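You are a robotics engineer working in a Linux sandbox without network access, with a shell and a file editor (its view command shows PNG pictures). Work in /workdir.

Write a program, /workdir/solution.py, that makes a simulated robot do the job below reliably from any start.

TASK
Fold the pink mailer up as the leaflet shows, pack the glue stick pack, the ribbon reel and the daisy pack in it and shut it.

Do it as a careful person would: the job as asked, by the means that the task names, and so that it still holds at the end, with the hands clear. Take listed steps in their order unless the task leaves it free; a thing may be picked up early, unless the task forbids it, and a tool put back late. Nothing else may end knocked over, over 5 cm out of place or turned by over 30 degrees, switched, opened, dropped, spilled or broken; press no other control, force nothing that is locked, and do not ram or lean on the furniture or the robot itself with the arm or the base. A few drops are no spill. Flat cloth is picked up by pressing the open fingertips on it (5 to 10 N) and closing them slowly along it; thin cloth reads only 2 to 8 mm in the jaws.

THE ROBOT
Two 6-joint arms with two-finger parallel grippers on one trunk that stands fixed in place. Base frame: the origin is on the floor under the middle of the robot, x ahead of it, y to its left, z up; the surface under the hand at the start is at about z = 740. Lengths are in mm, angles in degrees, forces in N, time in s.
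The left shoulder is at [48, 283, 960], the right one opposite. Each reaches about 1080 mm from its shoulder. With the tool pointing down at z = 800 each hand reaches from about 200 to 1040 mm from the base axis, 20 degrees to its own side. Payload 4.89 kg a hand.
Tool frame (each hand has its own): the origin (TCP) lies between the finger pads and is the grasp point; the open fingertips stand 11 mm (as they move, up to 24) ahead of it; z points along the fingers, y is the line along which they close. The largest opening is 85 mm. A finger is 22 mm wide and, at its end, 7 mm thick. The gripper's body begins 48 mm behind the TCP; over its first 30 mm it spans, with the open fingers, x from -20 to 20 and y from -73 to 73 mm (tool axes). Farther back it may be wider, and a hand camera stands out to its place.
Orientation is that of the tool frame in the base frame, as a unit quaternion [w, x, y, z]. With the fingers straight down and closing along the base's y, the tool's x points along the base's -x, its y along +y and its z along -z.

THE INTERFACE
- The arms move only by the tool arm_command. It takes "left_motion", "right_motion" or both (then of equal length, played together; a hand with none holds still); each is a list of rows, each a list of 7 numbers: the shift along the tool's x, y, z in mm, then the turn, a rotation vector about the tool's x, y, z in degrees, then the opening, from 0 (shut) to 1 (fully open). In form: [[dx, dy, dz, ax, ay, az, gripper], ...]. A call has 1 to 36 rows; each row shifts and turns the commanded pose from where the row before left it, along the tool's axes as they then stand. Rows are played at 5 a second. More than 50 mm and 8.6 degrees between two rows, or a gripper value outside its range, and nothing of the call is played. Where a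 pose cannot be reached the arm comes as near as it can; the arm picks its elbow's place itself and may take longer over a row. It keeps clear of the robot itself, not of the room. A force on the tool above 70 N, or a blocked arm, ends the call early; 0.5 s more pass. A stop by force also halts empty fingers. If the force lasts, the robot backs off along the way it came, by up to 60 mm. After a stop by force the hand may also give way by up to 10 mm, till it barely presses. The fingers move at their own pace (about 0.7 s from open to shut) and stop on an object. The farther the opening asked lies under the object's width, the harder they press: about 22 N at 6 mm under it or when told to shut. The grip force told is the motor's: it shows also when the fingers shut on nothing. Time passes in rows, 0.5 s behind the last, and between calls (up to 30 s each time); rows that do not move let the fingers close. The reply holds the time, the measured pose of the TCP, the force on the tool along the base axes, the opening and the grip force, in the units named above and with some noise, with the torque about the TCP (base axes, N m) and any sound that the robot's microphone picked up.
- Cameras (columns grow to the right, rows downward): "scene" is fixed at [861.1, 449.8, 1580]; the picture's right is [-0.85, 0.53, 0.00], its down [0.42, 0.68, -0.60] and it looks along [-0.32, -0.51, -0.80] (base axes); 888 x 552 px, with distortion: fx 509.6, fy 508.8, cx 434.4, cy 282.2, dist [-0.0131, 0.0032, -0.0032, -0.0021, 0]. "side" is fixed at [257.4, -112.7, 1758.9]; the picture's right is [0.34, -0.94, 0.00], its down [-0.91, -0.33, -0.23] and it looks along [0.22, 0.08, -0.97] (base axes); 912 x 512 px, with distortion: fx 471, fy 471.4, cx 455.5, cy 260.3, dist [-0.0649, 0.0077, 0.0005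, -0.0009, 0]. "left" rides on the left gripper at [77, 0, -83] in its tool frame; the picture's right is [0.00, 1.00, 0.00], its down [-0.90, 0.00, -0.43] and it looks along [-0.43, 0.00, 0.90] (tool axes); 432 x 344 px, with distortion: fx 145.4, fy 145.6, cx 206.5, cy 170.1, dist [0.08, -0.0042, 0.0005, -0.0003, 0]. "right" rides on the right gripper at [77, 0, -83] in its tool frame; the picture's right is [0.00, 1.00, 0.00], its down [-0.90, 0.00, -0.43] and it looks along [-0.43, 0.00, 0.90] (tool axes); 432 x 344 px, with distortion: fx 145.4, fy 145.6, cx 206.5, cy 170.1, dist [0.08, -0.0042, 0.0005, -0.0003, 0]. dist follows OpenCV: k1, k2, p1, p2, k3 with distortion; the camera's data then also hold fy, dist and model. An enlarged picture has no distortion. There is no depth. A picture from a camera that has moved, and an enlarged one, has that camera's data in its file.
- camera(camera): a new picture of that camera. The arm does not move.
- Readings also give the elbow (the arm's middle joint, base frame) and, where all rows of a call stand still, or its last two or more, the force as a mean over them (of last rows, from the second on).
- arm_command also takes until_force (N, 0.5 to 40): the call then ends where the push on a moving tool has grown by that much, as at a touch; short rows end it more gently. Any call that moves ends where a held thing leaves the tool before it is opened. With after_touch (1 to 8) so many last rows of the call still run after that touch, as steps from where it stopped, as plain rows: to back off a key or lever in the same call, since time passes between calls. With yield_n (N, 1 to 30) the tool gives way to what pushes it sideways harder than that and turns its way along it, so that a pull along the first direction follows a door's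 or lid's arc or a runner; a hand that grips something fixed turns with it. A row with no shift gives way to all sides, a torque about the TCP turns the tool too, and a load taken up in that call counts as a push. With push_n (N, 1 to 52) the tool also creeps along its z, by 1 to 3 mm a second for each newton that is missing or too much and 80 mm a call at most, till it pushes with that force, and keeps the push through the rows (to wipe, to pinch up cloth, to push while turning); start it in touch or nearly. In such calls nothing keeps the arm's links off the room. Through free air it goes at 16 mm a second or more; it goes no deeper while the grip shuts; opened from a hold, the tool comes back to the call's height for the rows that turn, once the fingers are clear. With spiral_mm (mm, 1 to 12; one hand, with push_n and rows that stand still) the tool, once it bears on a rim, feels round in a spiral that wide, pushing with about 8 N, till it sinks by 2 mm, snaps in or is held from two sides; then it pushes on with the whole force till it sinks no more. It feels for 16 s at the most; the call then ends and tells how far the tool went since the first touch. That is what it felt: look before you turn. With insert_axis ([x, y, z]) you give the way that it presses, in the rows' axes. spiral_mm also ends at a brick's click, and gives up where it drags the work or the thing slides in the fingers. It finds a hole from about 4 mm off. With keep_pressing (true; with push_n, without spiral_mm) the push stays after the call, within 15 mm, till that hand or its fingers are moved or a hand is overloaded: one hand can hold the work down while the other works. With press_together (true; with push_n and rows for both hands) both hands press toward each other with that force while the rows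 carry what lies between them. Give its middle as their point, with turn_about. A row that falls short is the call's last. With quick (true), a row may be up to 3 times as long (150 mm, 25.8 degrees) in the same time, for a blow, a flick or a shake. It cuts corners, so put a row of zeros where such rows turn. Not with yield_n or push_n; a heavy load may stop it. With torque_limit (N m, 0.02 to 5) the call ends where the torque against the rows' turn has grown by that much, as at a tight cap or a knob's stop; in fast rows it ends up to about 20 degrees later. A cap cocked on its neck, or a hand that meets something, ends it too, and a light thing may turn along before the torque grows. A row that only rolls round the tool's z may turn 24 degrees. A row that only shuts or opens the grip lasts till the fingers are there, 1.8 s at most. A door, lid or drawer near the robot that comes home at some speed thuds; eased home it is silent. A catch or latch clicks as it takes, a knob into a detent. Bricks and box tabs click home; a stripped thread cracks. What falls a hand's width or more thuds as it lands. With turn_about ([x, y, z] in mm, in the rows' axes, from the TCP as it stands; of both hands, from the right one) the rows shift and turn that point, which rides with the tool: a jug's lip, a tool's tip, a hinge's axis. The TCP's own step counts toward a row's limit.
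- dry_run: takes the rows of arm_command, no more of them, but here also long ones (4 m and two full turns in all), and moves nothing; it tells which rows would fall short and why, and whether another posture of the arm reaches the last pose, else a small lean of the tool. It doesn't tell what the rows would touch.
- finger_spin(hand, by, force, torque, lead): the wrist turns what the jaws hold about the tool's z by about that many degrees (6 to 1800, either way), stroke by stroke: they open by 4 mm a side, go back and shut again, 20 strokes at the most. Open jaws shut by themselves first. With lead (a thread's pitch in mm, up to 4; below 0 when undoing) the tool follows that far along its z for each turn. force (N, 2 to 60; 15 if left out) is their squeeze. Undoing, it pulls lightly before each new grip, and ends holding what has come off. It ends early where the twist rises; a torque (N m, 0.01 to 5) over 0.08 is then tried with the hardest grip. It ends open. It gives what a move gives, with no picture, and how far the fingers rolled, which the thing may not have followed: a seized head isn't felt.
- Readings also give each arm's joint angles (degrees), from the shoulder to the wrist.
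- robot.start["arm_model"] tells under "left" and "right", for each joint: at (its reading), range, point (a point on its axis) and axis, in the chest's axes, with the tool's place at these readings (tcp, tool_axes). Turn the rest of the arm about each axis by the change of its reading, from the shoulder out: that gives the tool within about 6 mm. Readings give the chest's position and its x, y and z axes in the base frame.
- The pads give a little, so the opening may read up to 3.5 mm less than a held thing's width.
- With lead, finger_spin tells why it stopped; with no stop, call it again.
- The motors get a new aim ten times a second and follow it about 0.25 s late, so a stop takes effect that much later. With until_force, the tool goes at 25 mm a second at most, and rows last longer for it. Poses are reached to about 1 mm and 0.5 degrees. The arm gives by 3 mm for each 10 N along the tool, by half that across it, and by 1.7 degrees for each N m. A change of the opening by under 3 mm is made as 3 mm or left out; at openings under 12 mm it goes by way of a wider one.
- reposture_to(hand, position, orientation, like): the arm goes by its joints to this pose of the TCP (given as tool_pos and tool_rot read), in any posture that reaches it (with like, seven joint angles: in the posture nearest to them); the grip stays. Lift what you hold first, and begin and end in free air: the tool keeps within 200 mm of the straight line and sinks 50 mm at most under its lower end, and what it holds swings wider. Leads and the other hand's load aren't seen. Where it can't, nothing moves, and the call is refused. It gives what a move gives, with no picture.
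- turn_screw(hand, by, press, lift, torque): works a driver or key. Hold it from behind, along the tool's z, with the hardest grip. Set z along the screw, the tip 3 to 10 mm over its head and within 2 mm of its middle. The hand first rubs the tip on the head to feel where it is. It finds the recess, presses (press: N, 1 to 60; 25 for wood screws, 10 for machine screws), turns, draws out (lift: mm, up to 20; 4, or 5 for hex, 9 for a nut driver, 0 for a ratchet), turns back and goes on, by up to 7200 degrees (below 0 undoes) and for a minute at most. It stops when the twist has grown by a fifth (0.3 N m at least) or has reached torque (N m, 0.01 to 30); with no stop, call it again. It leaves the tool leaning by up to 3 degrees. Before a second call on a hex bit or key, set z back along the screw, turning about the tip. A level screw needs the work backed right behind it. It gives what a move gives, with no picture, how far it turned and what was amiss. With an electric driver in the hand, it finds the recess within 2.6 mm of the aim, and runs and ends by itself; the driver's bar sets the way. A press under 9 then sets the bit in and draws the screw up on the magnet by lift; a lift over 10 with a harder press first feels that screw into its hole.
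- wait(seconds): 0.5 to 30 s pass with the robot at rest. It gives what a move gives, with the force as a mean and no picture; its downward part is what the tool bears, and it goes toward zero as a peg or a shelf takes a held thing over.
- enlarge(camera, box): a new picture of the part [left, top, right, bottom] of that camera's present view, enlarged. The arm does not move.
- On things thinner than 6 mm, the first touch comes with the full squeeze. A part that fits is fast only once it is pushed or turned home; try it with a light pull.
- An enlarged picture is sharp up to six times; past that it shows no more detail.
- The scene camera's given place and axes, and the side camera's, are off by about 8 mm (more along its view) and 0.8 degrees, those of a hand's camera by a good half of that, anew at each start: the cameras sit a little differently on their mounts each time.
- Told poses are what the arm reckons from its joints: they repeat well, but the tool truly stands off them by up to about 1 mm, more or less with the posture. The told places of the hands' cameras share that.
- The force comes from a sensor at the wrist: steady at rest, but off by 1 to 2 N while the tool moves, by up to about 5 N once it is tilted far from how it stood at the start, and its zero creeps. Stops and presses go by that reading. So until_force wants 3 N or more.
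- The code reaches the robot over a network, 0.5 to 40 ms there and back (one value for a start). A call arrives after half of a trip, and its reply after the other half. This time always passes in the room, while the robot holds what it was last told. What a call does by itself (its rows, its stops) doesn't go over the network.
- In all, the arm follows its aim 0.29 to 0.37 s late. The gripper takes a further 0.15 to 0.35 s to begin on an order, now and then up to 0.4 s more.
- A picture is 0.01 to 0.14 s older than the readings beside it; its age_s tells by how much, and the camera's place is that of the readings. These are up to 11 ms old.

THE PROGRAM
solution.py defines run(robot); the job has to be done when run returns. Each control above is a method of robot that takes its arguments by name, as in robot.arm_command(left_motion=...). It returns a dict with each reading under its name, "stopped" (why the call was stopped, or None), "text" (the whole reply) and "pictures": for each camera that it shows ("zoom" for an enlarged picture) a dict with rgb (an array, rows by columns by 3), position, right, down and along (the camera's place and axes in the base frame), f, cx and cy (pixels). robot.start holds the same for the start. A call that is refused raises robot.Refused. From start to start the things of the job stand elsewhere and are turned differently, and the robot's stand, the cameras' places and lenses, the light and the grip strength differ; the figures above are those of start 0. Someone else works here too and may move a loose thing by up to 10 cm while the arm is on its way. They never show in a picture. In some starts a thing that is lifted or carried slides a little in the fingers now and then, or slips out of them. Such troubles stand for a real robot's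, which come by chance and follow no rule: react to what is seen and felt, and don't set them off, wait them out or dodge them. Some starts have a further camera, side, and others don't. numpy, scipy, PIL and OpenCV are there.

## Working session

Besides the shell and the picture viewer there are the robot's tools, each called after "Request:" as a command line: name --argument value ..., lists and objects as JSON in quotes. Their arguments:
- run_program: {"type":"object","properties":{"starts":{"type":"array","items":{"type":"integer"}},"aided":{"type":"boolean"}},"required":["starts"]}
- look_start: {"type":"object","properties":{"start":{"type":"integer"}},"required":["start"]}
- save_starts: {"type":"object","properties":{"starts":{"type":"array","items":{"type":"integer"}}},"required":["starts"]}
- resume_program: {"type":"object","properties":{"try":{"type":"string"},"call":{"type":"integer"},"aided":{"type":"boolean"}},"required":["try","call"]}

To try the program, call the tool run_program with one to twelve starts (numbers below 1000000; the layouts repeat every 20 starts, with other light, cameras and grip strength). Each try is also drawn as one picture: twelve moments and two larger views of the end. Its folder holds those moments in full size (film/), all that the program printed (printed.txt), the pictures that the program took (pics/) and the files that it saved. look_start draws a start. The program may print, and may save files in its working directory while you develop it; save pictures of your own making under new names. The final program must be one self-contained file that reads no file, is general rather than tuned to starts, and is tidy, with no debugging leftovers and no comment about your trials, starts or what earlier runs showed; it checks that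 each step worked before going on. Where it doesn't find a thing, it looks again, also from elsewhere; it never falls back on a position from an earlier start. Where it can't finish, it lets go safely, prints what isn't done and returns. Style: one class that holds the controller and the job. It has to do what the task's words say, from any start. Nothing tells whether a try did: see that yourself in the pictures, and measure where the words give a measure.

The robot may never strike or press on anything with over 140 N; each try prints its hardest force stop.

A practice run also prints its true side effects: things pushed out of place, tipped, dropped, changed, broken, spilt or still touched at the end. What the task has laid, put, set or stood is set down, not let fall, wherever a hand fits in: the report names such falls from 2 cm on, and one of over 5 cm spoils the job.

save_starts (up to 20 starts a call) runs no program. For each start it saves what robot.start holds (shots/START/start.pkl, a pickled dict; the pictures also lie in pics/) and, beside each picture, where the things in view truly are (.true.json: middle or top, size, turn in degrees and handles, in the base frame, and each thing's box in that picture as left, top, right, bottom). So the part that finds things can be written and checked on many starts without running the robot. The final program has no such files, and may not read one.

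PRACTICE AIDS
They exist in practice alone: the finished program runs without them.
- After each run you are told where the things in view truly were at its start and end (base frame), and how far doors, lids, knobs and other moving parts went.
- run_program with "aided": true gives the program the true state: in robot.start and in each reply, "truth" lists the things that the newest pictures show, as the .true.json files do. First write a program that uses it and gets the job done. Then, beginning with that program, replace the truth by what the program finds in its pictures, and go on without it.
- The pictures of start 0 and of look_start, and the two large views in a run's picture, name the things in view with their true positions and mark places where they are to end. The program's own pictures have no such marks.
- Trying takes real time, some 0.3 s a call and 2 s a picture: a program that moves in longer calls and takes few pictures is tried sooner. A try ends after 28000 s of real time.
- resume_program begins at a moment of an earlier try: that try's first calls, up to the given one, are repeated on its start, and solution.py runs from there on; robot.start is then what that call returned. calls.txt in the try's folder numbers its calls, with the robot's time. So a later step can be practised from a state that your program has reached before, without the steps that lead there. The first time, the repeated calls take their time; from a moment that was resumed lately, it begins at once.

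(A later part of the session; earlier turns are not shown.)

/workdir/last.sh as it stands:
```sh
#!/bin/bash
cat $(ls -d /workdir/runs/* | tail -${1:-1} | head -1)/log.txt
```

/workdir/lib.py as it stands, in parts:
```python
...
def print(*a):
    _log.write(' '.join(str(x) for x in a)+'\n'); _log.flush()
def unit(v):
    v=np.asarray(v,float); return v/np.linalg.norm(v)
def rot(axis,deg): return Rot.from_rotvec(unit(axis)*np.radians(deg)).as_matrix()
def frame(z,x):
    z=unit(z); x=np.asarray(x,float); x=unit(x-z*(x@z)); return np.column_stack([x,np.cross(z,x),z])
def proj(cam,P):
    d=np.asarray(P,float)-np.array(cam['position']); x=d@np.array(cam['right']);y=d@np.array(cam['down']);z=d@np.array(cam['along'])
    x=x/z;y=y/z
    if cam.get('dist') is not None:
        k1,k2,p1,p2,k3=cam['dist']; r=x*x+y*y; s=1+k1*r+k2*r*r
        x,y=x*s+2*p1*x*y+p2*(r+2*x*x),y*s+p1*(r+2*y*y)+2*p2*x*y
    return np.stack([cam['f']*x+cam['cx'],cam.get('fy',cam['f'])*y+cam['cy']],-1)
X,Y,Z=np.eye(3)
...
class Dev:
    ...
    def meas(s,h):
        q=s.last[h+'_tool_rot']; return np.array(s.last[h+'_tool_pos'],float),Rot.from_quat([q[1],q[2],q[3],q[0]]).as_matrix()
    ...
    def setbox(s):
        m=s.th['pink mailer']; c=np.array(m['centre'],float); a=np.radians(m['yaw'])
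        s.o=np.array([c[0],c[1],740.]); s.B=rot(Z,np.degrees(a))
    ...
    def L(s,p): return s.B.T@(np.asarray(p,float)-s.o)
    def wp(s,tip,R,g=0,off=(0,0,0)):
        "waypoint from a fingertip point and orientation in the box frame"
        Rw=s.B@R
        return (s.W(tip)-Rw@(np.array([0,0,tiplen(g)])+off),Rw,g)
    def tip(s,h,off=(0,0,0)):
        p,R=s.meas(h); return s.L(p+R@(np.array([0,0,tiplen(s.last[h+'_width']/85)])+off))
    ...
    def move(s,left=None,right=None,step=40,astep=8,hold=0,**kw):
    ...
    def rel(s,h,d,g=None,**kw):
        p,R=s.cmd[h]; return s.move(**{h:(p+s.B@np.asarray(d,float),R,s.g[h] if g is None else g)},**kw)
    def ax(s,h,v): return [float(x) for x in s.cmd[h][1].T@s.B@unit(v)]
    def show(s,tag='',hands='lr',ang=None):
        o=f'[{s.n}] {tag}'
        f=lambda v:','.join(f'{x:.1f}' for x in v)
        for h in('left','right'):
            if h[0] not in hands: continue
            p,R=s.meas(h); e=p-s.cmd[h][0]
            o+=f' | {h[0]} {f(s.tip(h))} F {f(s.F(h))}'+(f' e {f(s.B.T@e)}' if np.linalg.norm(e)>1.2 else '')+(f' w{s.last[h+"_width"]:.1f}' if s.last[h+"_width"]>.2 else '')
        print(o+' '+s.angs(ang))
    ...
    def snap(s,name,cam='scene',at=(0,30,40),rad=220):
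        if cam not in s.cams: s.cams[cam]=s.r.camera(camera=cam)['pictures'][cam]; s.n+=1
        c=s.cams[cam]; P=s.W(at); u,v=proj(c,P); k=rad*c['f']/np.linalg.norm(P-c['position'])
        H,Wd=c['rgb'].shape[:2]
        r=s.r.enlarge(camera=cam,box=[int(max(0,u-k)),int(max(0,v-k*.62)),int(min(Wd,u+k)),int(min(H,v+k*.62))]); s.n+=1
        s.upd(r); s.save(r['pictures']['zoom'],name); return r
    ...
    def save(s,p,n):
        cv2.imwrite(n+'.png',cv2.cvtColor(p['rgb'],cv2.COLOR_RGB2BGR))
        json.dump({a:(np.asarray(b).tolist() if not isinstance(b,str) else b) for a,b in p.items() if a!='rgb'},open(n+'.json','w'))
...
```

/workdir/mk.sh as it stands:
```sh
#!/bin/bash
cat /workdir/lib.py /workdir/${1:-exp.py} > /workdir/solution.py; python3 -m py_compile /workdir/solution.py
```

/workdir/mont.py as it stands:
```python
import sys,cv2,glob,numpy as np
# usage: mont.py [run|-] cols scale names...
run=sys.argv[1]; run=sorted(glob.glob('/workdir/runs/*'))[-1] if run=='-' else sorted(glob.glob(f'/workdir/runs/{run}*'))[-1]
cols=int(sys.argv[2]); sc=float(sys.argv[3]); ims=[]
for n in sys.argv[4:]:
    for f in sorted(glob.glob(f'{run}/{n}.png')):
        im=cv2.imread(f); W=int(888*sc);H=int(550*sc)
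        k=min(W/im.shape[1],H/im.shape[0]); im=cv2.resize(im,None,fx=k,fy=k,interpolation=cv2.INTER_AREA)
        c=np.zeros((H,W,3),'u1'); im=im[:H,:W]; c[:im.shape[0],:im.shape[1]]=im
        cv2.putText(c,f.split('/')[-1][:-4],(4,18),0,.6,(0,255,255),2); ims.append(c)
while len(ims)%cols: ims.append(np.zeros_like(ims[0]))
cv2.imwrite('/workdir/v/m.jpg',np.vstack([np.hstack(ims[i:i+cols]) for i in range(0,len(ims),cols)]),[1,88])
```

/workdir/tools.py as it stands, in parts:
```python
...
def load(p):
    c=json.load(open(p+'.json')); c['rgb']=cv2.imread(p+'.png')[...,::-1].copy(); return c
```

```bash
cd /workdir; python3 - <<'E'
import json,glob,pickle
t=json.load(open('shots/0/pics/000_scene.true.json'))
t=t if isinstance(t,list) else t.get('things',t)
for x in t:
    print({k:v for k,v in x.items() if k!='box'}) if ('wall' not in x['name'] and 'ear' not in x['name'] and 'wing' not in x['name']) or x['name'].endswith('front wall') else None
for s in range(20):
    th={}
    for f in glob.glob(f'shots/{s}/pics/*.true.json'):
        t=json.load(open(f)); t=t if isinstance(t,list) else t.get('things',t)
        for x in t: th[x['name']]=x
    st=pickle.load(open(f'shots/{s}/start.pkl','rb'))
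    o=f'{s:2d} '
    for n,x in th.items():
        pass
    for n in ('pink mailer','glue stick pack','ribbon reel','daisy pack'):
        x=th.get(n); o+=f" {n[:4]} {x['centre'][0]:.0f},{x['centre'][1]:.0f},{x.get('yaw')}" if x else f' {n[:4]} -'
    print(o,list(st['pictures']),[round(v) for v in st['pictures']['scene']['position']],round(st['chest position'][2]))
E
```

```text
{'name': 'pink mailer', 'centre': [522.0, 48.0, 741.0], 'size': [196.0, 113.0, 3.0], 'yaw': -111.0, 'tilt': 0, 'foot_top_z': [740.0, 743.0]}
{'name': 'glue stick pack', 'centre': [681.0, 317.0, 748.0], 'size': [105.0, 46.0, 16.0], 'yaw': -34.0, 'tilt': 0, 'foot_top_z': [740.0, 756.0]}
{'name': 'pink mailer inside', 'top': [526.0, 47.0, 743.0], 'size': [152.0, 86.0], 'yaw': -111.0}
{'name': 'ribbon reel', 'centre': [593.0, -387.0, 749.0], 'size': [52.0, 52.0, 18.0], 'yaw': 111.0, 'tilt': 0, 'foot_top_z': [740.0, 758.0]}
{'name': 'daisy pack', 'centre': [443.0, -308.0, 749.0], 'size': [55.0, 55.0, 18.0], 'yaw': 139.0, 'tilt': 0, 'foot_top_z': [740.0, 758.0]}
{'name': 'pink mailer front wall', 'centre': [440.0, 80.0, 741.0], 'moves': 'turns', 'axis': [0.36, 0.93, 0.0], 'pivot': [469.0, 69.0, 741.0], 'now': 0.0, 'shut_open': [90.0, 0.0]}
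{'name': 'pink mailer lid', 'centre': [685.0, -15.0, 741.0], 'moves': 'turns', 'axis': [-0.36, -0.93, 0.0], 'pivot': [633.0, 5.0, 741.0], 'now': -0.0, 'shut_open': [90.0, 0.0]}
 0  pink 522,48,-111.0 glue 681,317,-34.0 ribb 593,-387,111.0 dais 443,-308,139.0 ['scene', 'right', 'left', 'side'] [861, 450, 1580] 960
 1  pink 524,143,-74.0 glue 508,498,-107.0 ribb 530,-367,21.0 dais 440,-73,-39.0 ['scene', 'right', 'left', 'side'] [951, -375, 1629] 960
 2  pink 546,34,-175.0 glue 509,313,180.0 ribb 421,-427,80.0 dais 619,-376,85.0 ['scene', 'right', 'left', 'side'] [884, -690, 1946] 960
 3  pink 549,-126,-79.0 glue 639,212,-39.0 ribb 763,-290,58.0 dais 600,-428,-52.0 ['scene', 'right', 'left', 'side'] [242, 574, 1345] 960
 4  pink 707,-147,-10.0 glue 600,288,42.0 ribb 669,-322,20.0 dais 562,-275,92.0 ['scene', 'right', 'left', 'side'] [833, -492, 1610] 960
 5  pink 525,-74,-25.0 glue 471,274,81.0 ribb 449,-244,-103.0 dais 652,-322,-125.0 ['scene', 'right', 'left', 'side'] [302, 663, 1416] 960
 6  pink 710,9,-154.0 glue 769,208,13.0 ribb 660,-504,114.0 dais 709,-311,2.0 ['scene', 'right', 'left', 'side'] [537, 336, 1604] 960
 7  pink 736,-194,-6.0 glue 640,143,139.0 ribb 617,-401,-20.0 dais 757,-413,-13.0 ['scene', 'right', 'left', 'side'] [1110, 708, 1694] 960
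 8  pink 597,-47,-141.0 glue 543,299,88.0 ribb 532,-287,69.0 dais 610,-389,150.0 ['scene', 'right', 'left', 'side'] [76, 523, 1406] 960
 9  pink 716,30,99.0 glue 545,285,-11.0 ribb 520,-181,65.0 dais 711,-318,-34.0 ['scene', 'right', 'left', 'side'] [983, -526, 1505] 960
10  pink 532,94,-79.0 glue 620,480,128.0 ribb 684,-134,-86.0 dais 701,-304,23.0 ['scene', 'right', 'left', 'side'] [963, -476, 1540] 960
11  pink 476,-42,-75.0 glue 611,252,-122.0 ribb 659,-211,132.0 dais 559,-356,24.0 ['scene', 'right', 'left', 'side'] [78, 501, 1350] 960
12  pink 567,130,-68.0 glue 518,485,77.0 ribb 567,-223,177.0 dais 537,-337,-92.0 ['scene', 'right', 'left', 'side'] [397, 834, 1509] 960
13  pink 528,73,-73.0 glue 628,407,-49.0 ribb 659,-320,-141.0 dais 807,-140,93.0 ['scene', 'right', 'left', 'side'] [704, 807, 1375] 960
14  pink 551,-69,-92.0 glue 592,287,16.0 ribb 499,-401,79.0 dais 617,-387,105.0 ['scene', 'right', 'left', 'side'] [773, -686, 1478] 960
15  pink 609,-27,121.0 glue 594,276,127.0 ribb 604,-444,118.0 dais 651,-303,98.0 ['scene', 'right', 'left', 'side'] [858, 515, 1548] 960
16  pink 491,-43,-107.0 glue 477,254,-17.0 ribb 428,-323,-149.0 dais 660,-399,12.0 ['scene', 'right', 'left', 'side'] [887, -532, 1585] 960
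17  pink 581,112,-64.0 glue 634,417,-84.0 ribb 527,-158,-65.0 dais 657,-224,-34.0 ['scene', 'right', 'left', 'side'] [554, 668, 1566] 960
18  pink 673,109,24.0 glue 554,516,-17.0 ribb 574,-320,-141.0 dais 609,-175,130.0 ['scene', 'right', 'left', 'side'] [1022, -364, 1672] 960
19  pink 677,47,-72.0 glue 687,349,138.0 ribb 729,-264,59.0 dais 937,-144,165.0 ['scene', 'right', 'left', 'side'] [253, 984, 1505] 960
```

View /workdir/v/top.jpg

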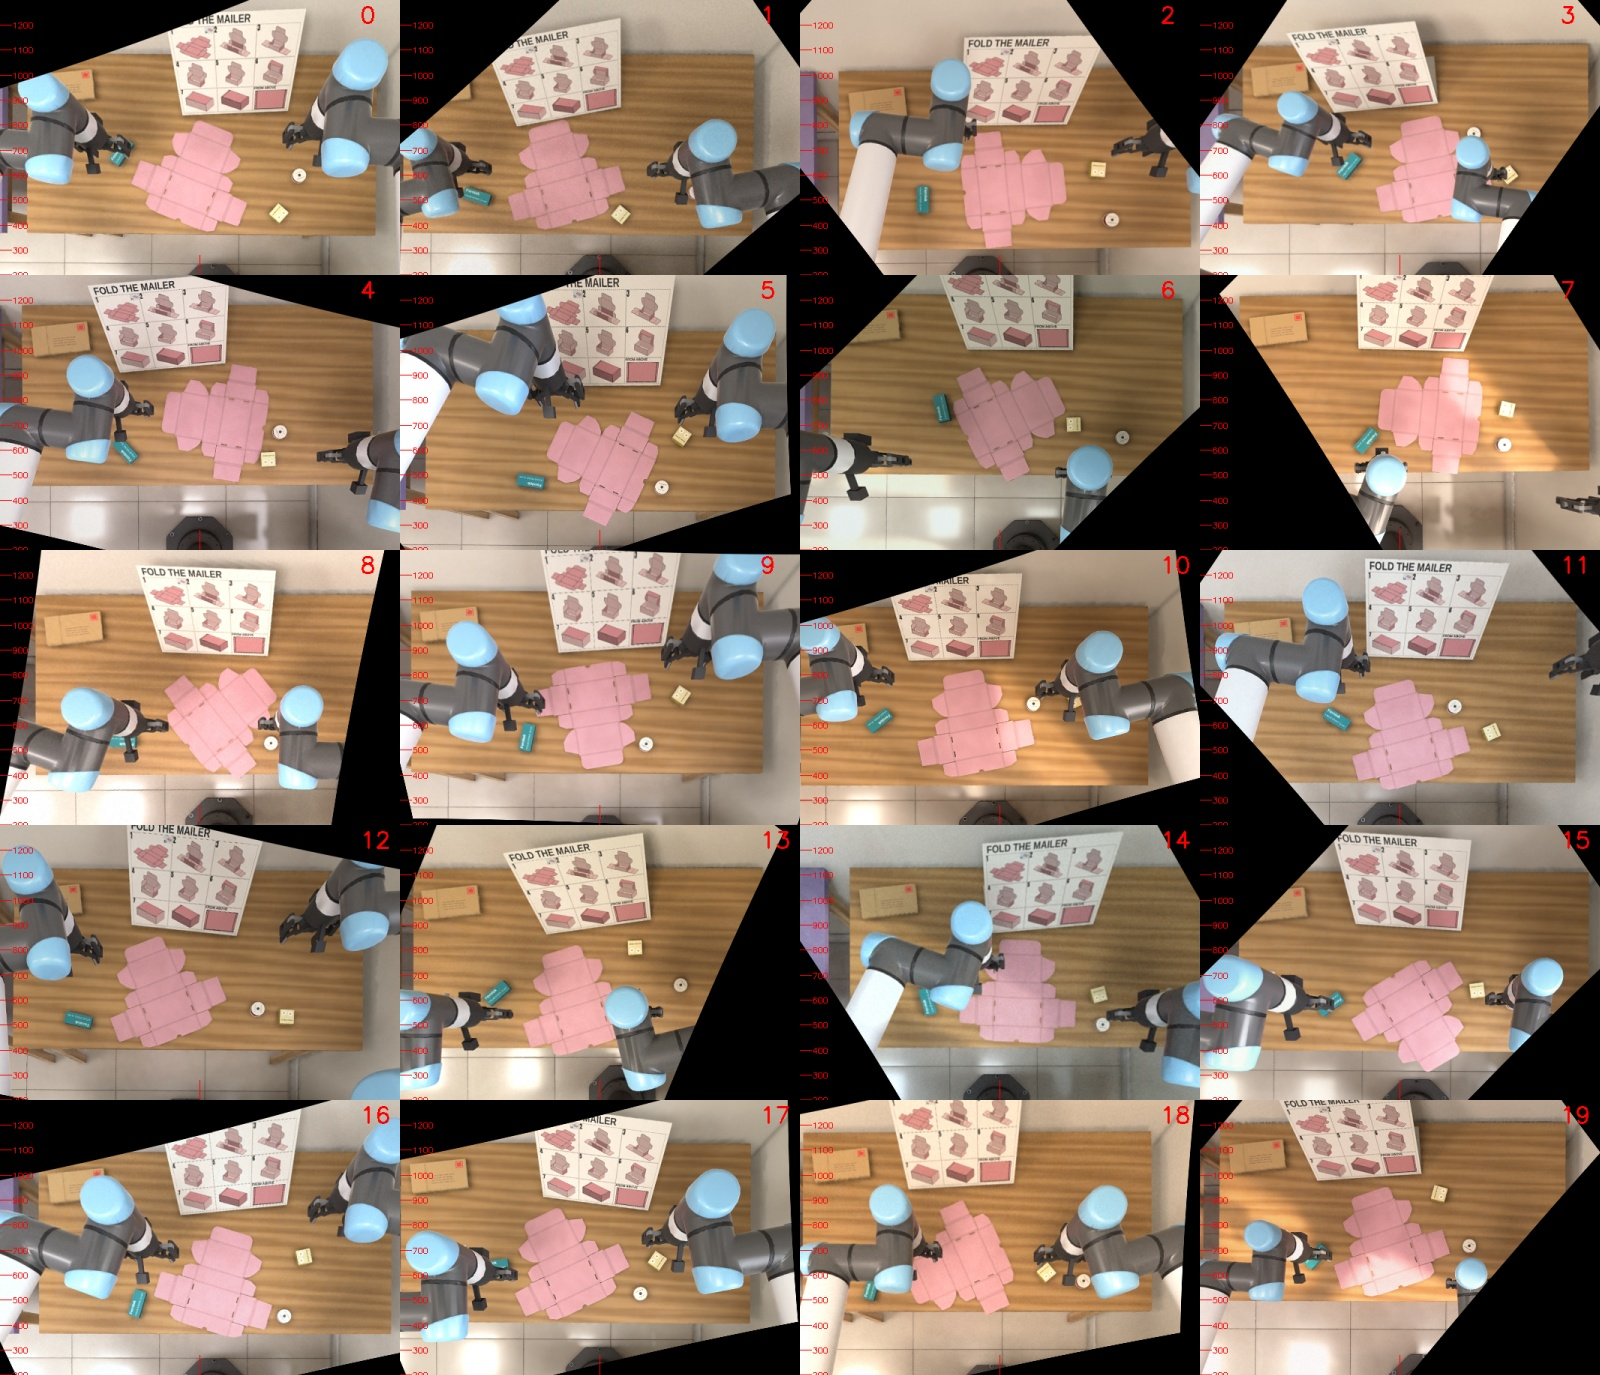

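```bash
cd /workdir; python3 - <<'E'
import pickle
st=pickle.load(open('shots/14/start.pkl','rb'))
for h in('left','right'):
    m=st['arm_model'][h]
    print(h,{k:v for k,v in m.items() if k!='joints'})
    for j in m.get('joints',[]): print('  ',j)
print([k for k in st])
for s in range(20):
    st=pickle.load(open(f'shots/{s}/start.pkl','rb'))
    print(s,st['left_joint angles'],st['right_joint angles'],st['chest position'],st['chest axes'][0]) if s<4 else None
E
cat runs/014_start31/calls.txt | head -8 | cut -c1-250; python3 mont.py 014_start31 2 0.8 b190 b56
```

```text
left {'at': [19.39, 25.69, 0.0, 78.03, 103.73, 90.0, 19.46], 'range': [[-170.0, 170.0], [-95.0, 112.0], [0.0, 0.0], [2.0, 164.0], [-66.0, 273.0], [-170.0, 170.0], [-175.0, 175.0]], 'point': [[60.0, 420.0, 0.0], [14.2, 289.8, 0.0], [14.2, 289.8, 0.0], [231.5, 352.2, 383.0], [590.7, 225.8, 290.0], [548.5, 106.0, 290.0], [642.8, 72.8, 190.0]], 'axis': [[0.0, 0.0, -1.0], [0.332, 0.9433, 0.0], [0.0, 0.0, 0.0], [0.332, 0.9433, 0.0], [-0.332, -0.9433, 0.0], [0.9433, -0.332, 0.0001], [-0.0001, 0.0001, 1.0]], 'slides': [False, False, False, False, False, False, False], 'tcp': [642.8, 72.8, 47.9], 'tool_axes': [[-1.0, -0.0011, -0.0001], [-0.0011, 1.0, -0.0001], [0.0001, -0.0001, -1.0]]}
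right {'at': [-8.14, -7.63, 0.0, 113.15, 105.49, 89.97, -8.18], 'range': [[-170.0, 170.0], [-95.0, 112.0], [0.0, 0.0], [2.0, 164.0], [-66.0, 273.0], [-170.0, 170.0], [-175.0, 175.0]], 'point': [[60.0, -420.0, 0.0], [79.5, -283.4, 0.0], [79.5, -283.4, 0.0], [5.1, -405.1, 421.2], [379.0, -458.5, 316.3], [397.0, -332.8, 316.3], [495.9, -346.9, 216.2]], 'axis': [[0.0, 0.0, 1.0], [0.1415, 0.9899, 0.0], [0.0, 0.0, 0.0], [0.1415, 0.9899, 0.0], [-0.1415, -0.9899, 0.0], [-0.9899, 0.1415, 0.0006], [-0.0005, 0.0007, -1.0]], 'slides': [False, False, False, False, False, False, False], 'tcp': [495.9, -346.8, 74.2], 'tool_axes': [[-1.0, -0.0007, 0.0005], [-0.0007, 1.0, 0.0007], [-0.0005, 0.0007, -1.0]]}
['stopped', 'text', 't', 'left_tool_pos', 'left_tool_rot', 'left_contact_force', 'left_moment', 'left_width', 'left_finger_force', 'left_joint angles', 'left_elbow', 'right_tool_pos', 'right_tool_rot', 'right_contact_force', 'right_moment', 'right_width', 'right_finger_force', 'right_joint angles', 'right_elbow', 'chest position', 'chest axes', 'pictures', 'arm_model']
0 [5.0, 7.8, 0.0, 102.7, 110.6, 90.0, 5.0] [-3.8, 1.9, 0.0, 98.1, 100.0, 90.0, -3.8] [-0.0, 0.3, 960.0] [1.0, 0.0004, 0.0]
1 [-15.1, 2.4, 0.0, 112.0, 114.4, 90.0, -15.1] [12.2, 3.5, 0.0, 97.8, 101.3, 90.0, 12.2] [0.0, -0.0, 960.0] [1.0, 0.0, 0.0]
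2 [7.7, 20.0, 0.0, 86.9, 107.0, 90.0, 7.7] [-4.1, 8.8, 0.0, 100.4, 109.2, 90.0, -4.1] [-0.1, -0.0, 960.0] [1.0, 0.0004, 0.0]
3 [19.9, 26.3, 0.0, 77.8, 104.1, 90.0, 19.8] [-8.7, -3.0, 0.0, 110.1, 107.0, 90.0, -8.7] [0.0, -0.2, 960.0] [1.0, 0.0, 0.0]
1 2.6 s arm_command
2 5.9 s arm_command
3 7.2 s arm_command
4 9.2 s arm_command
5 10.5 s arm_command
6 12.4 s arm_command
7 15.1 s arm_command
8 17.1 s arm_command
```

View /workdir/v/m.jpg

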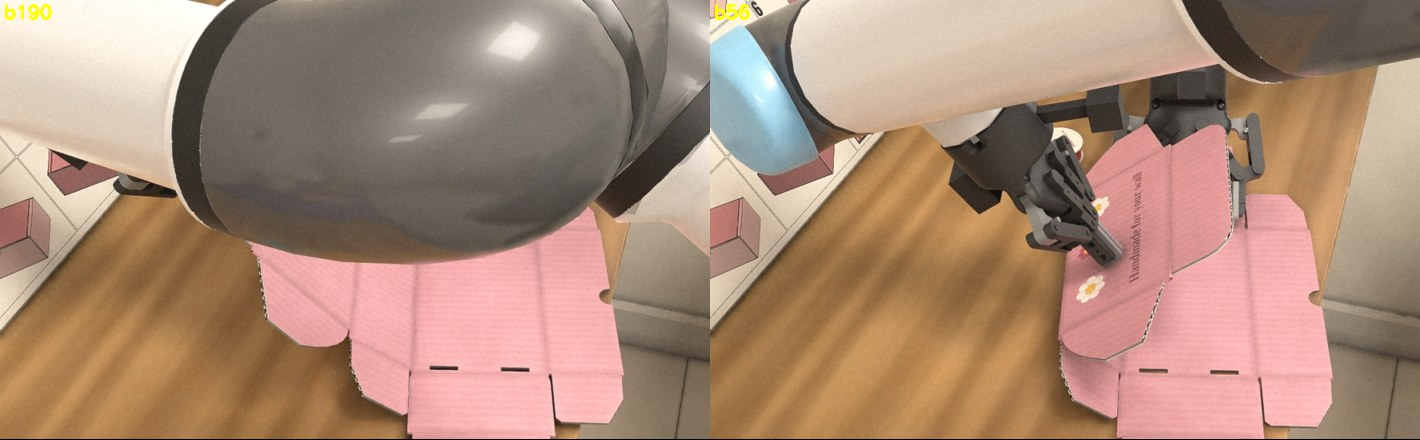

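```bash
cd /workdir; cat >> lib.py <<'E'
SIDE={'left':1,'right':-1}
def wrist_frame(h,p,z):
    "tool orientation with the last joint at zero, for a TCP p and a tool axis z"
    s=SIDE[h]; w=(p-242*z)[:2]-[60,420*s]
    a=np.arctan2(w[1],w[0])+s*np.arcsin(134/np.linalg.norm(w))
    n=np.array([-np.sin(a),np.cos(a),0])
    return frame(z,np.cross(n,z))
def roll_of(h,p,R):
    A=wrist_frame(h,p,R[:,2]).T@R
    return np.degrees(np.arctan2(A[1,0],A[0,0]))
def lean(az,deg,cam):
    "tool whose body leans by deg toward the horizontal direction az, camera toward cam"
    az=unit(az); t=np.radians(deg)
    return frame(-Z*np.cos(t)-az*np.sin(t),cam)
def _swing(s,h,a,b):
    (p0,R0),(p1,R1,g)=a,b
    q0,q1=roll_of(h,p0,R0),roll_of(h,p1,R1)
    if abs(q1)>173: print('   ! roll',h,round(q1))
    n=int(max(1,np.ceil(np.linalg.norm(p1-p0)/45),np.ceil((abs(q1-q0)+np.degrees(np.arccos(np.clip(R0[:,2]@R1[:,2],-1,1))))/7.5)))
    out=[]
    for t in np.arange(1,n+1)/n:
        p=p0+(p1-p0)*t; z=unit(R0[:,2]*(1-t)+R1[:,2]*t)
        out.append((p,wrist_frame(h,p,z)@rot(Z,q0+(q1-q0)*t),g))
    return out
def go(s,left=None,right=None,**kw):
    "free motion through waypoints, rolling the way the wrist allows"
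    P={}
    for h,w in(('left',left),('right',right)):
        if w is None: continue
        cur=s.cmd[h]; P[h]=[]
        for x in (w if isinstance(w,list) else [w]):
            P[h]+=_swing(s,h,cur,x); cur=x[:2]
    return s.move(**P,step=49,astep=8.5,**kw)
def up(s,h,z,g=None):
    p,R=s.cmd[h]; return (np.array([p[0],p[1],740.+z]),R,s.g[h] if g is None else g)
def back_off(s,h,d,g=None):
    p,R=s.cmd[h]; return (p-R[:,2]*d,R,s.g[h] if g is None else g)
def press(s,h,n,v=(0,0,-1),rows=5,keep=False):
    kw={'keep_pressing':True} if keep else {}
    return s.rel(h,[0,0,0],hold=rows,push_n=n,insert_axis=s.ax(h,v),**kw)
Dev.go=go; Dev.up=up; Dev.back_off=back_off; Dev.press=press
sin=lambda a:np.sin(np.radians(a)); cos=lambda a:np.cos(np.radians(a))
E
cat > exp.py <<'E'
def zoom_tool(d,h,name):
    c=d.cams['scene']; p,R=d.meas(h); P=p-R[:,2]*70; u,v=proj(c,P); k=190*c['f']/np.linalg.norm(P-c['position'])
    r=d.r.enlarge(camera='scene',box=[int(u-k),int(v-k*.62),int(u+k),int(v+k*.62)]); d.save(r['pictures']['zoom'],name)
    json.dump({'p':p.tolist(),'R':R.tolist(),'w':r.get(h+'_width')},open(name+'_pose.json','w'))
def portraits(d):
    h='right'; c=np.array(d.cams['scene']['position']); P=np.array([620,-250,1000.]); v=unit(P-c)
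    z=unit(-Z-v*(-Z@v)); side=np.cross(v,z)
    for nm,x,g in (('g_side',side,1),('g_open',v,1),('g_half',v,.4),('g_shut',v,0)):
        d.go(right=(P+z*70,frame(z,x),g),hold=4); zoom_tool(d,h,nm); print(nm,roll_of(h,*d.meas(h)),d.last['right_joint angles'])
def front(d,W,H):
    sx=-1 if W=='left' else 1
    RH=lean(Y,25,Y); R=lean(Y,1,-Y); off=np.array([-11.,0,0]); x=30*sx
    d.go(**{W:d.wp([x,-126,70],R,0,off),H:d.wp([-x,32,70],RH,1)})
    d.move(**{W:d.wp([x,-125,2],R,0,off),H:d.wp([-x,32,8],RH,1)},hold=1)
    d.press(H,40,keep=True); d.press(W,3,rows=4); d.show('table')
    d.rel(W,Y*4,hold=6,step=2,push_n=14,insert_axis=d.ax(W,Y)); d.show('edge')
    t=d.tip(W,off); y0=t[1]+119.4; z0=t[2]
    def arc(a,dl,sl=0):
        return d.wp([x,y0-56.5-(62.9-dl)*cos(a),z0+(62.9-dl)*sin(a)-sl],R,0,off)
    for aa in ((3,6,9),(12,16,20),(25,30,35)):
        d.move(**{W:[arc(a,2.8) for a in aa]},hold=1); d.show(aa[-1],W[0])
    if d.th['pink mailer front wall']['now']<12: return False
    d.move(**{W:[d.wp([x,y,z],R,0,off) for y,z in((-95,36),(-75,40),(-58,42),(-48,42))]},step=10,hold=2); d.show('up',W[0])
    d.move(**{W:d.wp([x,-105,42],R,0,off)},hold=1); d.show('rest',W[0])
    RP=lean(Y,0,X*sx)
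    d.go(**{W:[d.wp([x,-105,75],R,0,off),d.wp([x,-85,75],RP,.8),d.wp([x,-85,36],RP,.8)]})
    d.move(**{W:d.wp([x,-56.5+20,36],RP,.55)},hold=1); d.show('pre',W[0])
    d.move(**{W:[d.wp([x,-56.5+20*k,36],RP,.55*k) for k in(.75,.5,.25,0)]},hold=4); d.show('pinch',W[0])
    d.go(**{H:[d.wp([-x,40,70],RH,1),(np.array([600,330.*SIDE[H],1000]),frame(-Z,-X),1)]}); d.show('free',W[0])
    return True
def carry(d,W,o1,yaw1,c=(0,60,0)):
    c=np.array(c,float); p,R=d.cmd[W]; pl=d.L(p); Rl=d.B.T@R
    yaw0=np.degrees(np.arctan2(d.B[1,0],d.B[0,0])); dy=(yaw1-yaw0+180)%360-180
    c0=d.W(c); c1=np.array([*o1,740.])+rot(Z,yaw1)@c; n=int(max(abs(dy)/6,np.linalg.norm(c1-c0)/20))+1; P=[]
    for t in np.arange(1,n+1)/n:
        B=rot(Z,yaw0+dy*t); P.append((c0+(c1-c0)*t+B@(pl-c),B@Rl,0))
    d.move(**{W:P},hold=2); d.o=np.array([*o1,740.]); d.B=rot(Z,yaw1); d.show('carried',W[0])
def back(d):
    W,H='left','right'; off=np.array([-11.,0,0]); R=lambda t:lean(Y,t,Y)
    RH=lean(-Y,8,-Y)
    d.go(left=d.wp([0,293,70],R(-1),0,off),right=[d.up(H,100),d.wp([0,-15,90],RH,1)])
    d.move(left=d.wp([0,292,2],R(-1),0,off),right=d.wp([0,-15,6],RH,1),hold=1)
    d.press(H,25,keep=True); d.press(W,3,rows=4); d.show('table')
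    d.rel(W,-Y*4,hold=5,step=2,push_n=6,insert_axis=d.ax(W,-Y)); d.show('edge','l')
    y0=d.tip(W,off)[1]-286
    for seg in [((285.2,12,0),(284,24,0),(282,36,10),(279,45,25)),((270,48,35),(255,60,40)),((225,95,40),(190,130,35)),((150,160,25),(100,185,10)),((55,190,0),(15,185,-8))]:
        d.move(left=[d.wp([0,y+y0,z],R(t),0,off) for y,z,t in seg],step=12,astep=5,hold=1); d.show('','l')
    d.snap('b1',at=(0,100,80),rad=300)
    d.move(left=[d.wp([0,120,185],R(20),0,off),d.wp([0,260,185],R(30),0,off)],hold=1); d.show('rest','l')
def run(robot):
    d=Dev(robot); d.setbox()
    portraits(d)
    d.go(right=(np.array([600,-330.,1000]),frame(-Z,-X),1))
    if not front(d,'left','right'): return
    carry(d,'left',(600,-110),0)
    p,R=d.cmd['left']; d.move(left=(p,R,.5),hold=3); d.go(left=[d.up('left',130),(np.array([600,250.,950]),R,0)]); d.show('let go')
    d.setbox(); back(d)
    print(d.last['t'],time.time()-d.t0)
E
python3 - <<'E'
import pickle,os
os.chdir('/tmp'); exec(open('/workdir/lib.py').read()); import builtins; print=builtins.print
st=pickle.load(open('/workdir/shots/14/start.pkl','rb')); d=Dev(type('R',(),{'start':st}))
for h in SIDE: print(roll_of(h,*d.meas(h)),st[h+'_joint angles'][-1])
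E
./mk.sh
```

```text
-19.476610058113533 19.5
-8.214364249010021 -8.2
```

Request:
run_program --starts '[14]' --aided true

```text
start 14: the program ran to its end; ended at 85 s after 38 calls; force stops 1, the hardest at 70 N; side effects: kit box is still touched; picture: runs/015_start14/film.png
truly, at the start (base frame, mm): pink mailer middle [551.0, -69.0, 741.0], turned -92.0 degrees; glue stick pack middle [592.0, 287.0, 748.0], turned 16.0 degrees; pink mailer inside top [555.0, -69.0, 743.0], turned -92.0 degrees; ribbon reel middle [499.0, -401.0, 749.0], turned 79.0 degrees; daisy pack middle [617.0, -387.0, 749.0], turned 105.0 degrees; pink mailer left back ear middle [643.0, 48.0, 741.0], turned to 0.0 degrees (shut 90.0, open 0.0); pink mailer left outer wall middle [557.0, 61.0, 741.0], turned to -0.0 degrees (shut 90.0, open 0.0); pink mailer left wall top middle [558.0, 96.0, 741.0], turned to 0.0 degrees (shut 90.0, open 0.0); pink mailer left lid wing middle [731.0, 34.0, 741.0], turned to 0.0 degrees (shut 90.0, open 0.0); pink mailer left inner wall middle [560.0, 130.0, 741.0], turned to 0.0 degrees (shut 90.0, open 0.0); pink mailer back wall middle [640.0, -72.0, 741.0], turned to -0.0 degrees (shut 90.0, open 0.0); pink mailer right inner wall middle [543.0, -268.0, 741.0], turned to 0.0 degrees (shut 90.0, open 0.0); pink mailer lid middle [726.0, -76.0, 741.0], turned to -0.0 degrees (shut 90.0, open 0.0); pink mailer right wall top middle [545.0, -234.0, 741.0], turned to 0.0 degrees (shut 90.0, open 0.0); pink mailer left front ear middle [470.0, 55.0, 741.0], turned to -0.0 degrees (shut 90.0, open 0.0); pink mailer right outer wall middle [546.0, -199.0, 741.0], turned to -0.0 degrees (shut 90.0, open 0.0)
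truly, at the end (base frame, mm): pink mailer middle [558.0, -68.0, 741.0], turned -94.0 degrees; glue stick pack middle [592.0, 287.0, 748.0], turned 16.0 degrees; pink mailer inside top [562.0, -68.0, 743.0], turned -94.0 degrees; ribbon reel middle [499.0, -401.0, 749.0], turned 79.0 degrees; daisy pack middle [617.0, -387.0, 749.0], turned 105.0 degrees; pink mailer tuck flap middle [815.0, -85.0, 742.0], turned to 0.0 degrees (shut 90.0, open 0.0); pink mailer front wall middle [471.0, -62.0, 747.0], turned to 9.8 degrees (shut 90.0, open 0.0); pink mailer lid middle [732.0, -80.0, 742.0], turned to -0.5 degrees (shut 90.0, open 0.0); pink mailer back wall middle [646.0, -74.0, 742.0], turned to 0.4 degrees (shut 90.0, open 0.0); pink mailer left outer wall middle [567.0, 62.0, 742.0], turned to 0.5 degrees (shut 90.0, open 0.0); pink mailer right outer wall middle [549.0, -198.0, 742.0], turned to 0.3 degrees (shut 90.0, open 0.0); pink mailer left lid wing middle [740.0, 30.0, 742.0], turned to -0.0 degrees (shut 90.0, open 0.0); pink mailer left front ear middle [480.0, 57.0, 747.0], turned to 0.0 degrees (shut 90.0, open 0.0); pink mailer right lid wing middle [725.0, -190.0, 742.0], turned to -0.0 degrees (shut 90.0, open 0.0); pink mailer right front ear middle [464.0, -182.0, 747.0], turned to 0.0 degrees (shut 90.0, open 0.0); pink mailer left back ear middle [653.0, 46.0, 742.0], turned to 0.1 degrees (shut 90.0, open 0.0)
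truly, parts that move: pink mailer left back ear turns from 90 (shut) to 0 (open) degrees: 0 at the start, 0 to 0.2 on the way, 0.1 at the end; pink mailer left outer wall turns from 90 (shut) to 0 (open) degrees: -0 at the start, -0 to 0.6 on the way, 0.5 at the end; pink mailer left wall top turns from 90 (shut) to 0 (open) degrees: 0 at the start, 0 to 0 on the way, 0 at the end; pink mailer left lid wing turns from 90 (shut) to 0 (open) degrees: 0 at the start, 0 to 0 on the way, -0 at the end; pink mailer left inner wall turns from 90 (shut) to 0 (open) degrees: 0 at the start, 0 to 0 on the way, -0 at the end; pink mailer back wall turns from 90 (shut) to 0 (open) degrees: -0 at the start, -0 to 0.4 on the way, 0.4 at the end; pink mailer right inner wall turns from 90 (shut) to 0 (open) degrees: 0 at the start, 0 to 0 on the way, 0 at the end; pink mailer lid turns from 90 (shut) to 0 (open) degrees: -0 at the start, -0.6 to -0 on the way, -0.5 at the end
```

```bash
cd /workdir; ./last.sh; python3 mont.py - 2 0.8 g_side g_open g_half g_shut
```

```text
g_side -5.18282562000184 [15.9, 23.0, 0.0, 104.4, 131.0, 135.9, -5.1]
g_open 84.94355376080324 [15.8, 23.0, 0.0, 104.4, 131.1, 135.7, 84.9]
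g_half 84.94355376080324 [15.8, 23.0, 0.0, 104.4, 131.1, 135.7, 84.9]
g_shut 84.94355376080324 [15.8, 23.0, 0.0, 104.4, 131.1, 135.7, 84.9]
[9] table | l -29.7,-136.8,-0.1 F -0.2,-0.7,2.4 | r 29.5,32.3,6.4 F 2.3,-9.7,39.3 w85.5 box -0,1,1,0d,0 
[10] edge | l -30.2,-128.5,-0.2 F -0.7,-11.1,6.6 | r 29.4,33.2,6.3 F 1.4,-7.3,39.0 w85.5 box -0,1,1,-1d,0 
[11] 9 | l -31.2,-126.0,5.0 F -4.4,-11.8,-0.7 e -1.1,-0.8,-4.1 box -1,4,1,-1d,0 FW=5
[12] 20 | l -31.5,-123.8,16.3 F -4.2,-12.9,-1.9 e -1.4,-1.4,-4.0 box -1,4,2,-1d,0 FW=15
[13] 35 | l -31.5,-116.8,32.4 F -4.2,-14.6,2.7 e -1.5,-1.7,-1.8 box -1,4,1,-1d,0 FW=31
[14] up | l -30.1,-56.1,40.5 F -0.2,-0.1,-0.2 e -0.2,2.8,-1.7 box -1,7,1,-2d,0 FW=10
[15] rest | l -30.2,-113.3,40.4 F -0.2,-0.2,-0.1 e -0.3,2.6,-1.8 box -1,7,1,-2d,0 FW=10
[17] pre | l -30.7,-33.2,34.8 F -0.2,-0.7,-0.3 e -0.7,3.1,-1.3 w47.2 box -1,7,1,-2d,0 FW=10
[18] pinch | l -30.4,-53.0,34.1 F -0.4,-0.1,-0.4 e -0.4,3.3,-1.9 box -1,7,1,-2d,0 FW=10
[19] free | l -30.3,-52.5,33.8 F -0.3,0.1,-0.6 e -0.3,3.8,-2.2 box -1,7,1,-2d,0 FW=10
[20] carried | l -25.6,-56.2,35.0 F 0.1,0.6,-0.4 e 4.2,0.3,-1.0 box -42,42,1,-94d,0 FW=10
[22] let go | l 1.4,360.7,184.1 F -0.1,0.1,-0.4 e 1.3,0.8,-1.9 | r 0.2,-220.4,232.0 F -0.2,0.0,0.8 e 0.2,-0.5,-17.1 w85.2 box -42,42,1,-94d,0 FW=10
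   * {'left hand out of reach, approached as far as the arm can': 'row 28 (row 28: joint 3 at its end (1 is at the shoulder); short by 10.0 mm and 4.0 degrees)'}
   * {'stopped in row 4 (right hand)': 'the force on the tool passed its limit at 70 N (the readings are from after the stop); the commanded pose is now the measured one'}
   stopped: stopped in row 4 (right hand): the force on the tool passed its limit at 70 N (the readings are from after the stop); the commanded pose is now the measured one
[26] table | l -23.1,286.7,13.5 F -0.3,-0.0,-0.1 | r -0.4,-15.1,3.2 F 3.2,-5.0,24.0 w85.5 box 0,0,1,0d,0 FW=10
[27] edge | l -22.7,270.6,13.6 F -0.0,0.4,-0.7 box 0,0,1,0d,0 FW=10
   * {'left hand out of reach, approached as far as the arm can': 'row 6 (row 6: joint 3 at its end (1 is at the shoulder); short by 4.0 mm and 4.0 degrees)'}
[28]  | l -0.6,268.1,24.9 F 0.0,-0.2,0.0 e -0.6,-4.2,-13.2 box 0,0,1,0d,0 FW=10
   * {'left hand out of reach, approached as far as the arm can': 'row 1 (row 1: joint 3 at its end (1 is at the shoulder); short by 1.0 mm and 3.0 degrees)'}
[29]  | l -1.3,266.8,25.1 F 0.2,-0.1,-0.4 e -1.4,14.8,-22.2 box 0,0,1,0d,0 FW=10
[30]  | l -0.9,172.5,40.2 F -0.2,-0.0,-0.2 e -0.9,-15.5,-79.2 box 0,0,1,0d,0 FW=10
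   * {'left hand out of reach, approached as far as the arm can': 'row 3 (row 3: the arm would meet the other arm; short by 10.0 mm and 2.0 degrees)'}
[31]  | l -1.3,151.5,40.7 F -0.6,0.6,-0.4 e -1.4,59.6,-142.2 box 0,0,1,0d,0 FW=10
   * {'left hand out of reach, approached as far as the arm can': 'row 1 (row 1: the arm would meet the other arm; short by 10.0 mm and 2.0 degrees)'}
[32]  | l -1.3,151.4,40.1 F -0.1,0.4,-0.4 e -1.4,152.0,-146.4 box 0,0,1,0d,0 FW=10
   * {'left hand out of reach, approached as far as the arm can': 'row 3 (row 3: joint 3 at its end (1 is at the shoulder); short by 22.0 mm and 4.0 degrees)'}
[34] rest | l -1.3,229.7,35.7 F -0.5,-0.4,-0.1 e -1.4,-48.1,-140.9 box 0,0,1,0d,0 FW=10
85.0 161.48137736320496
```

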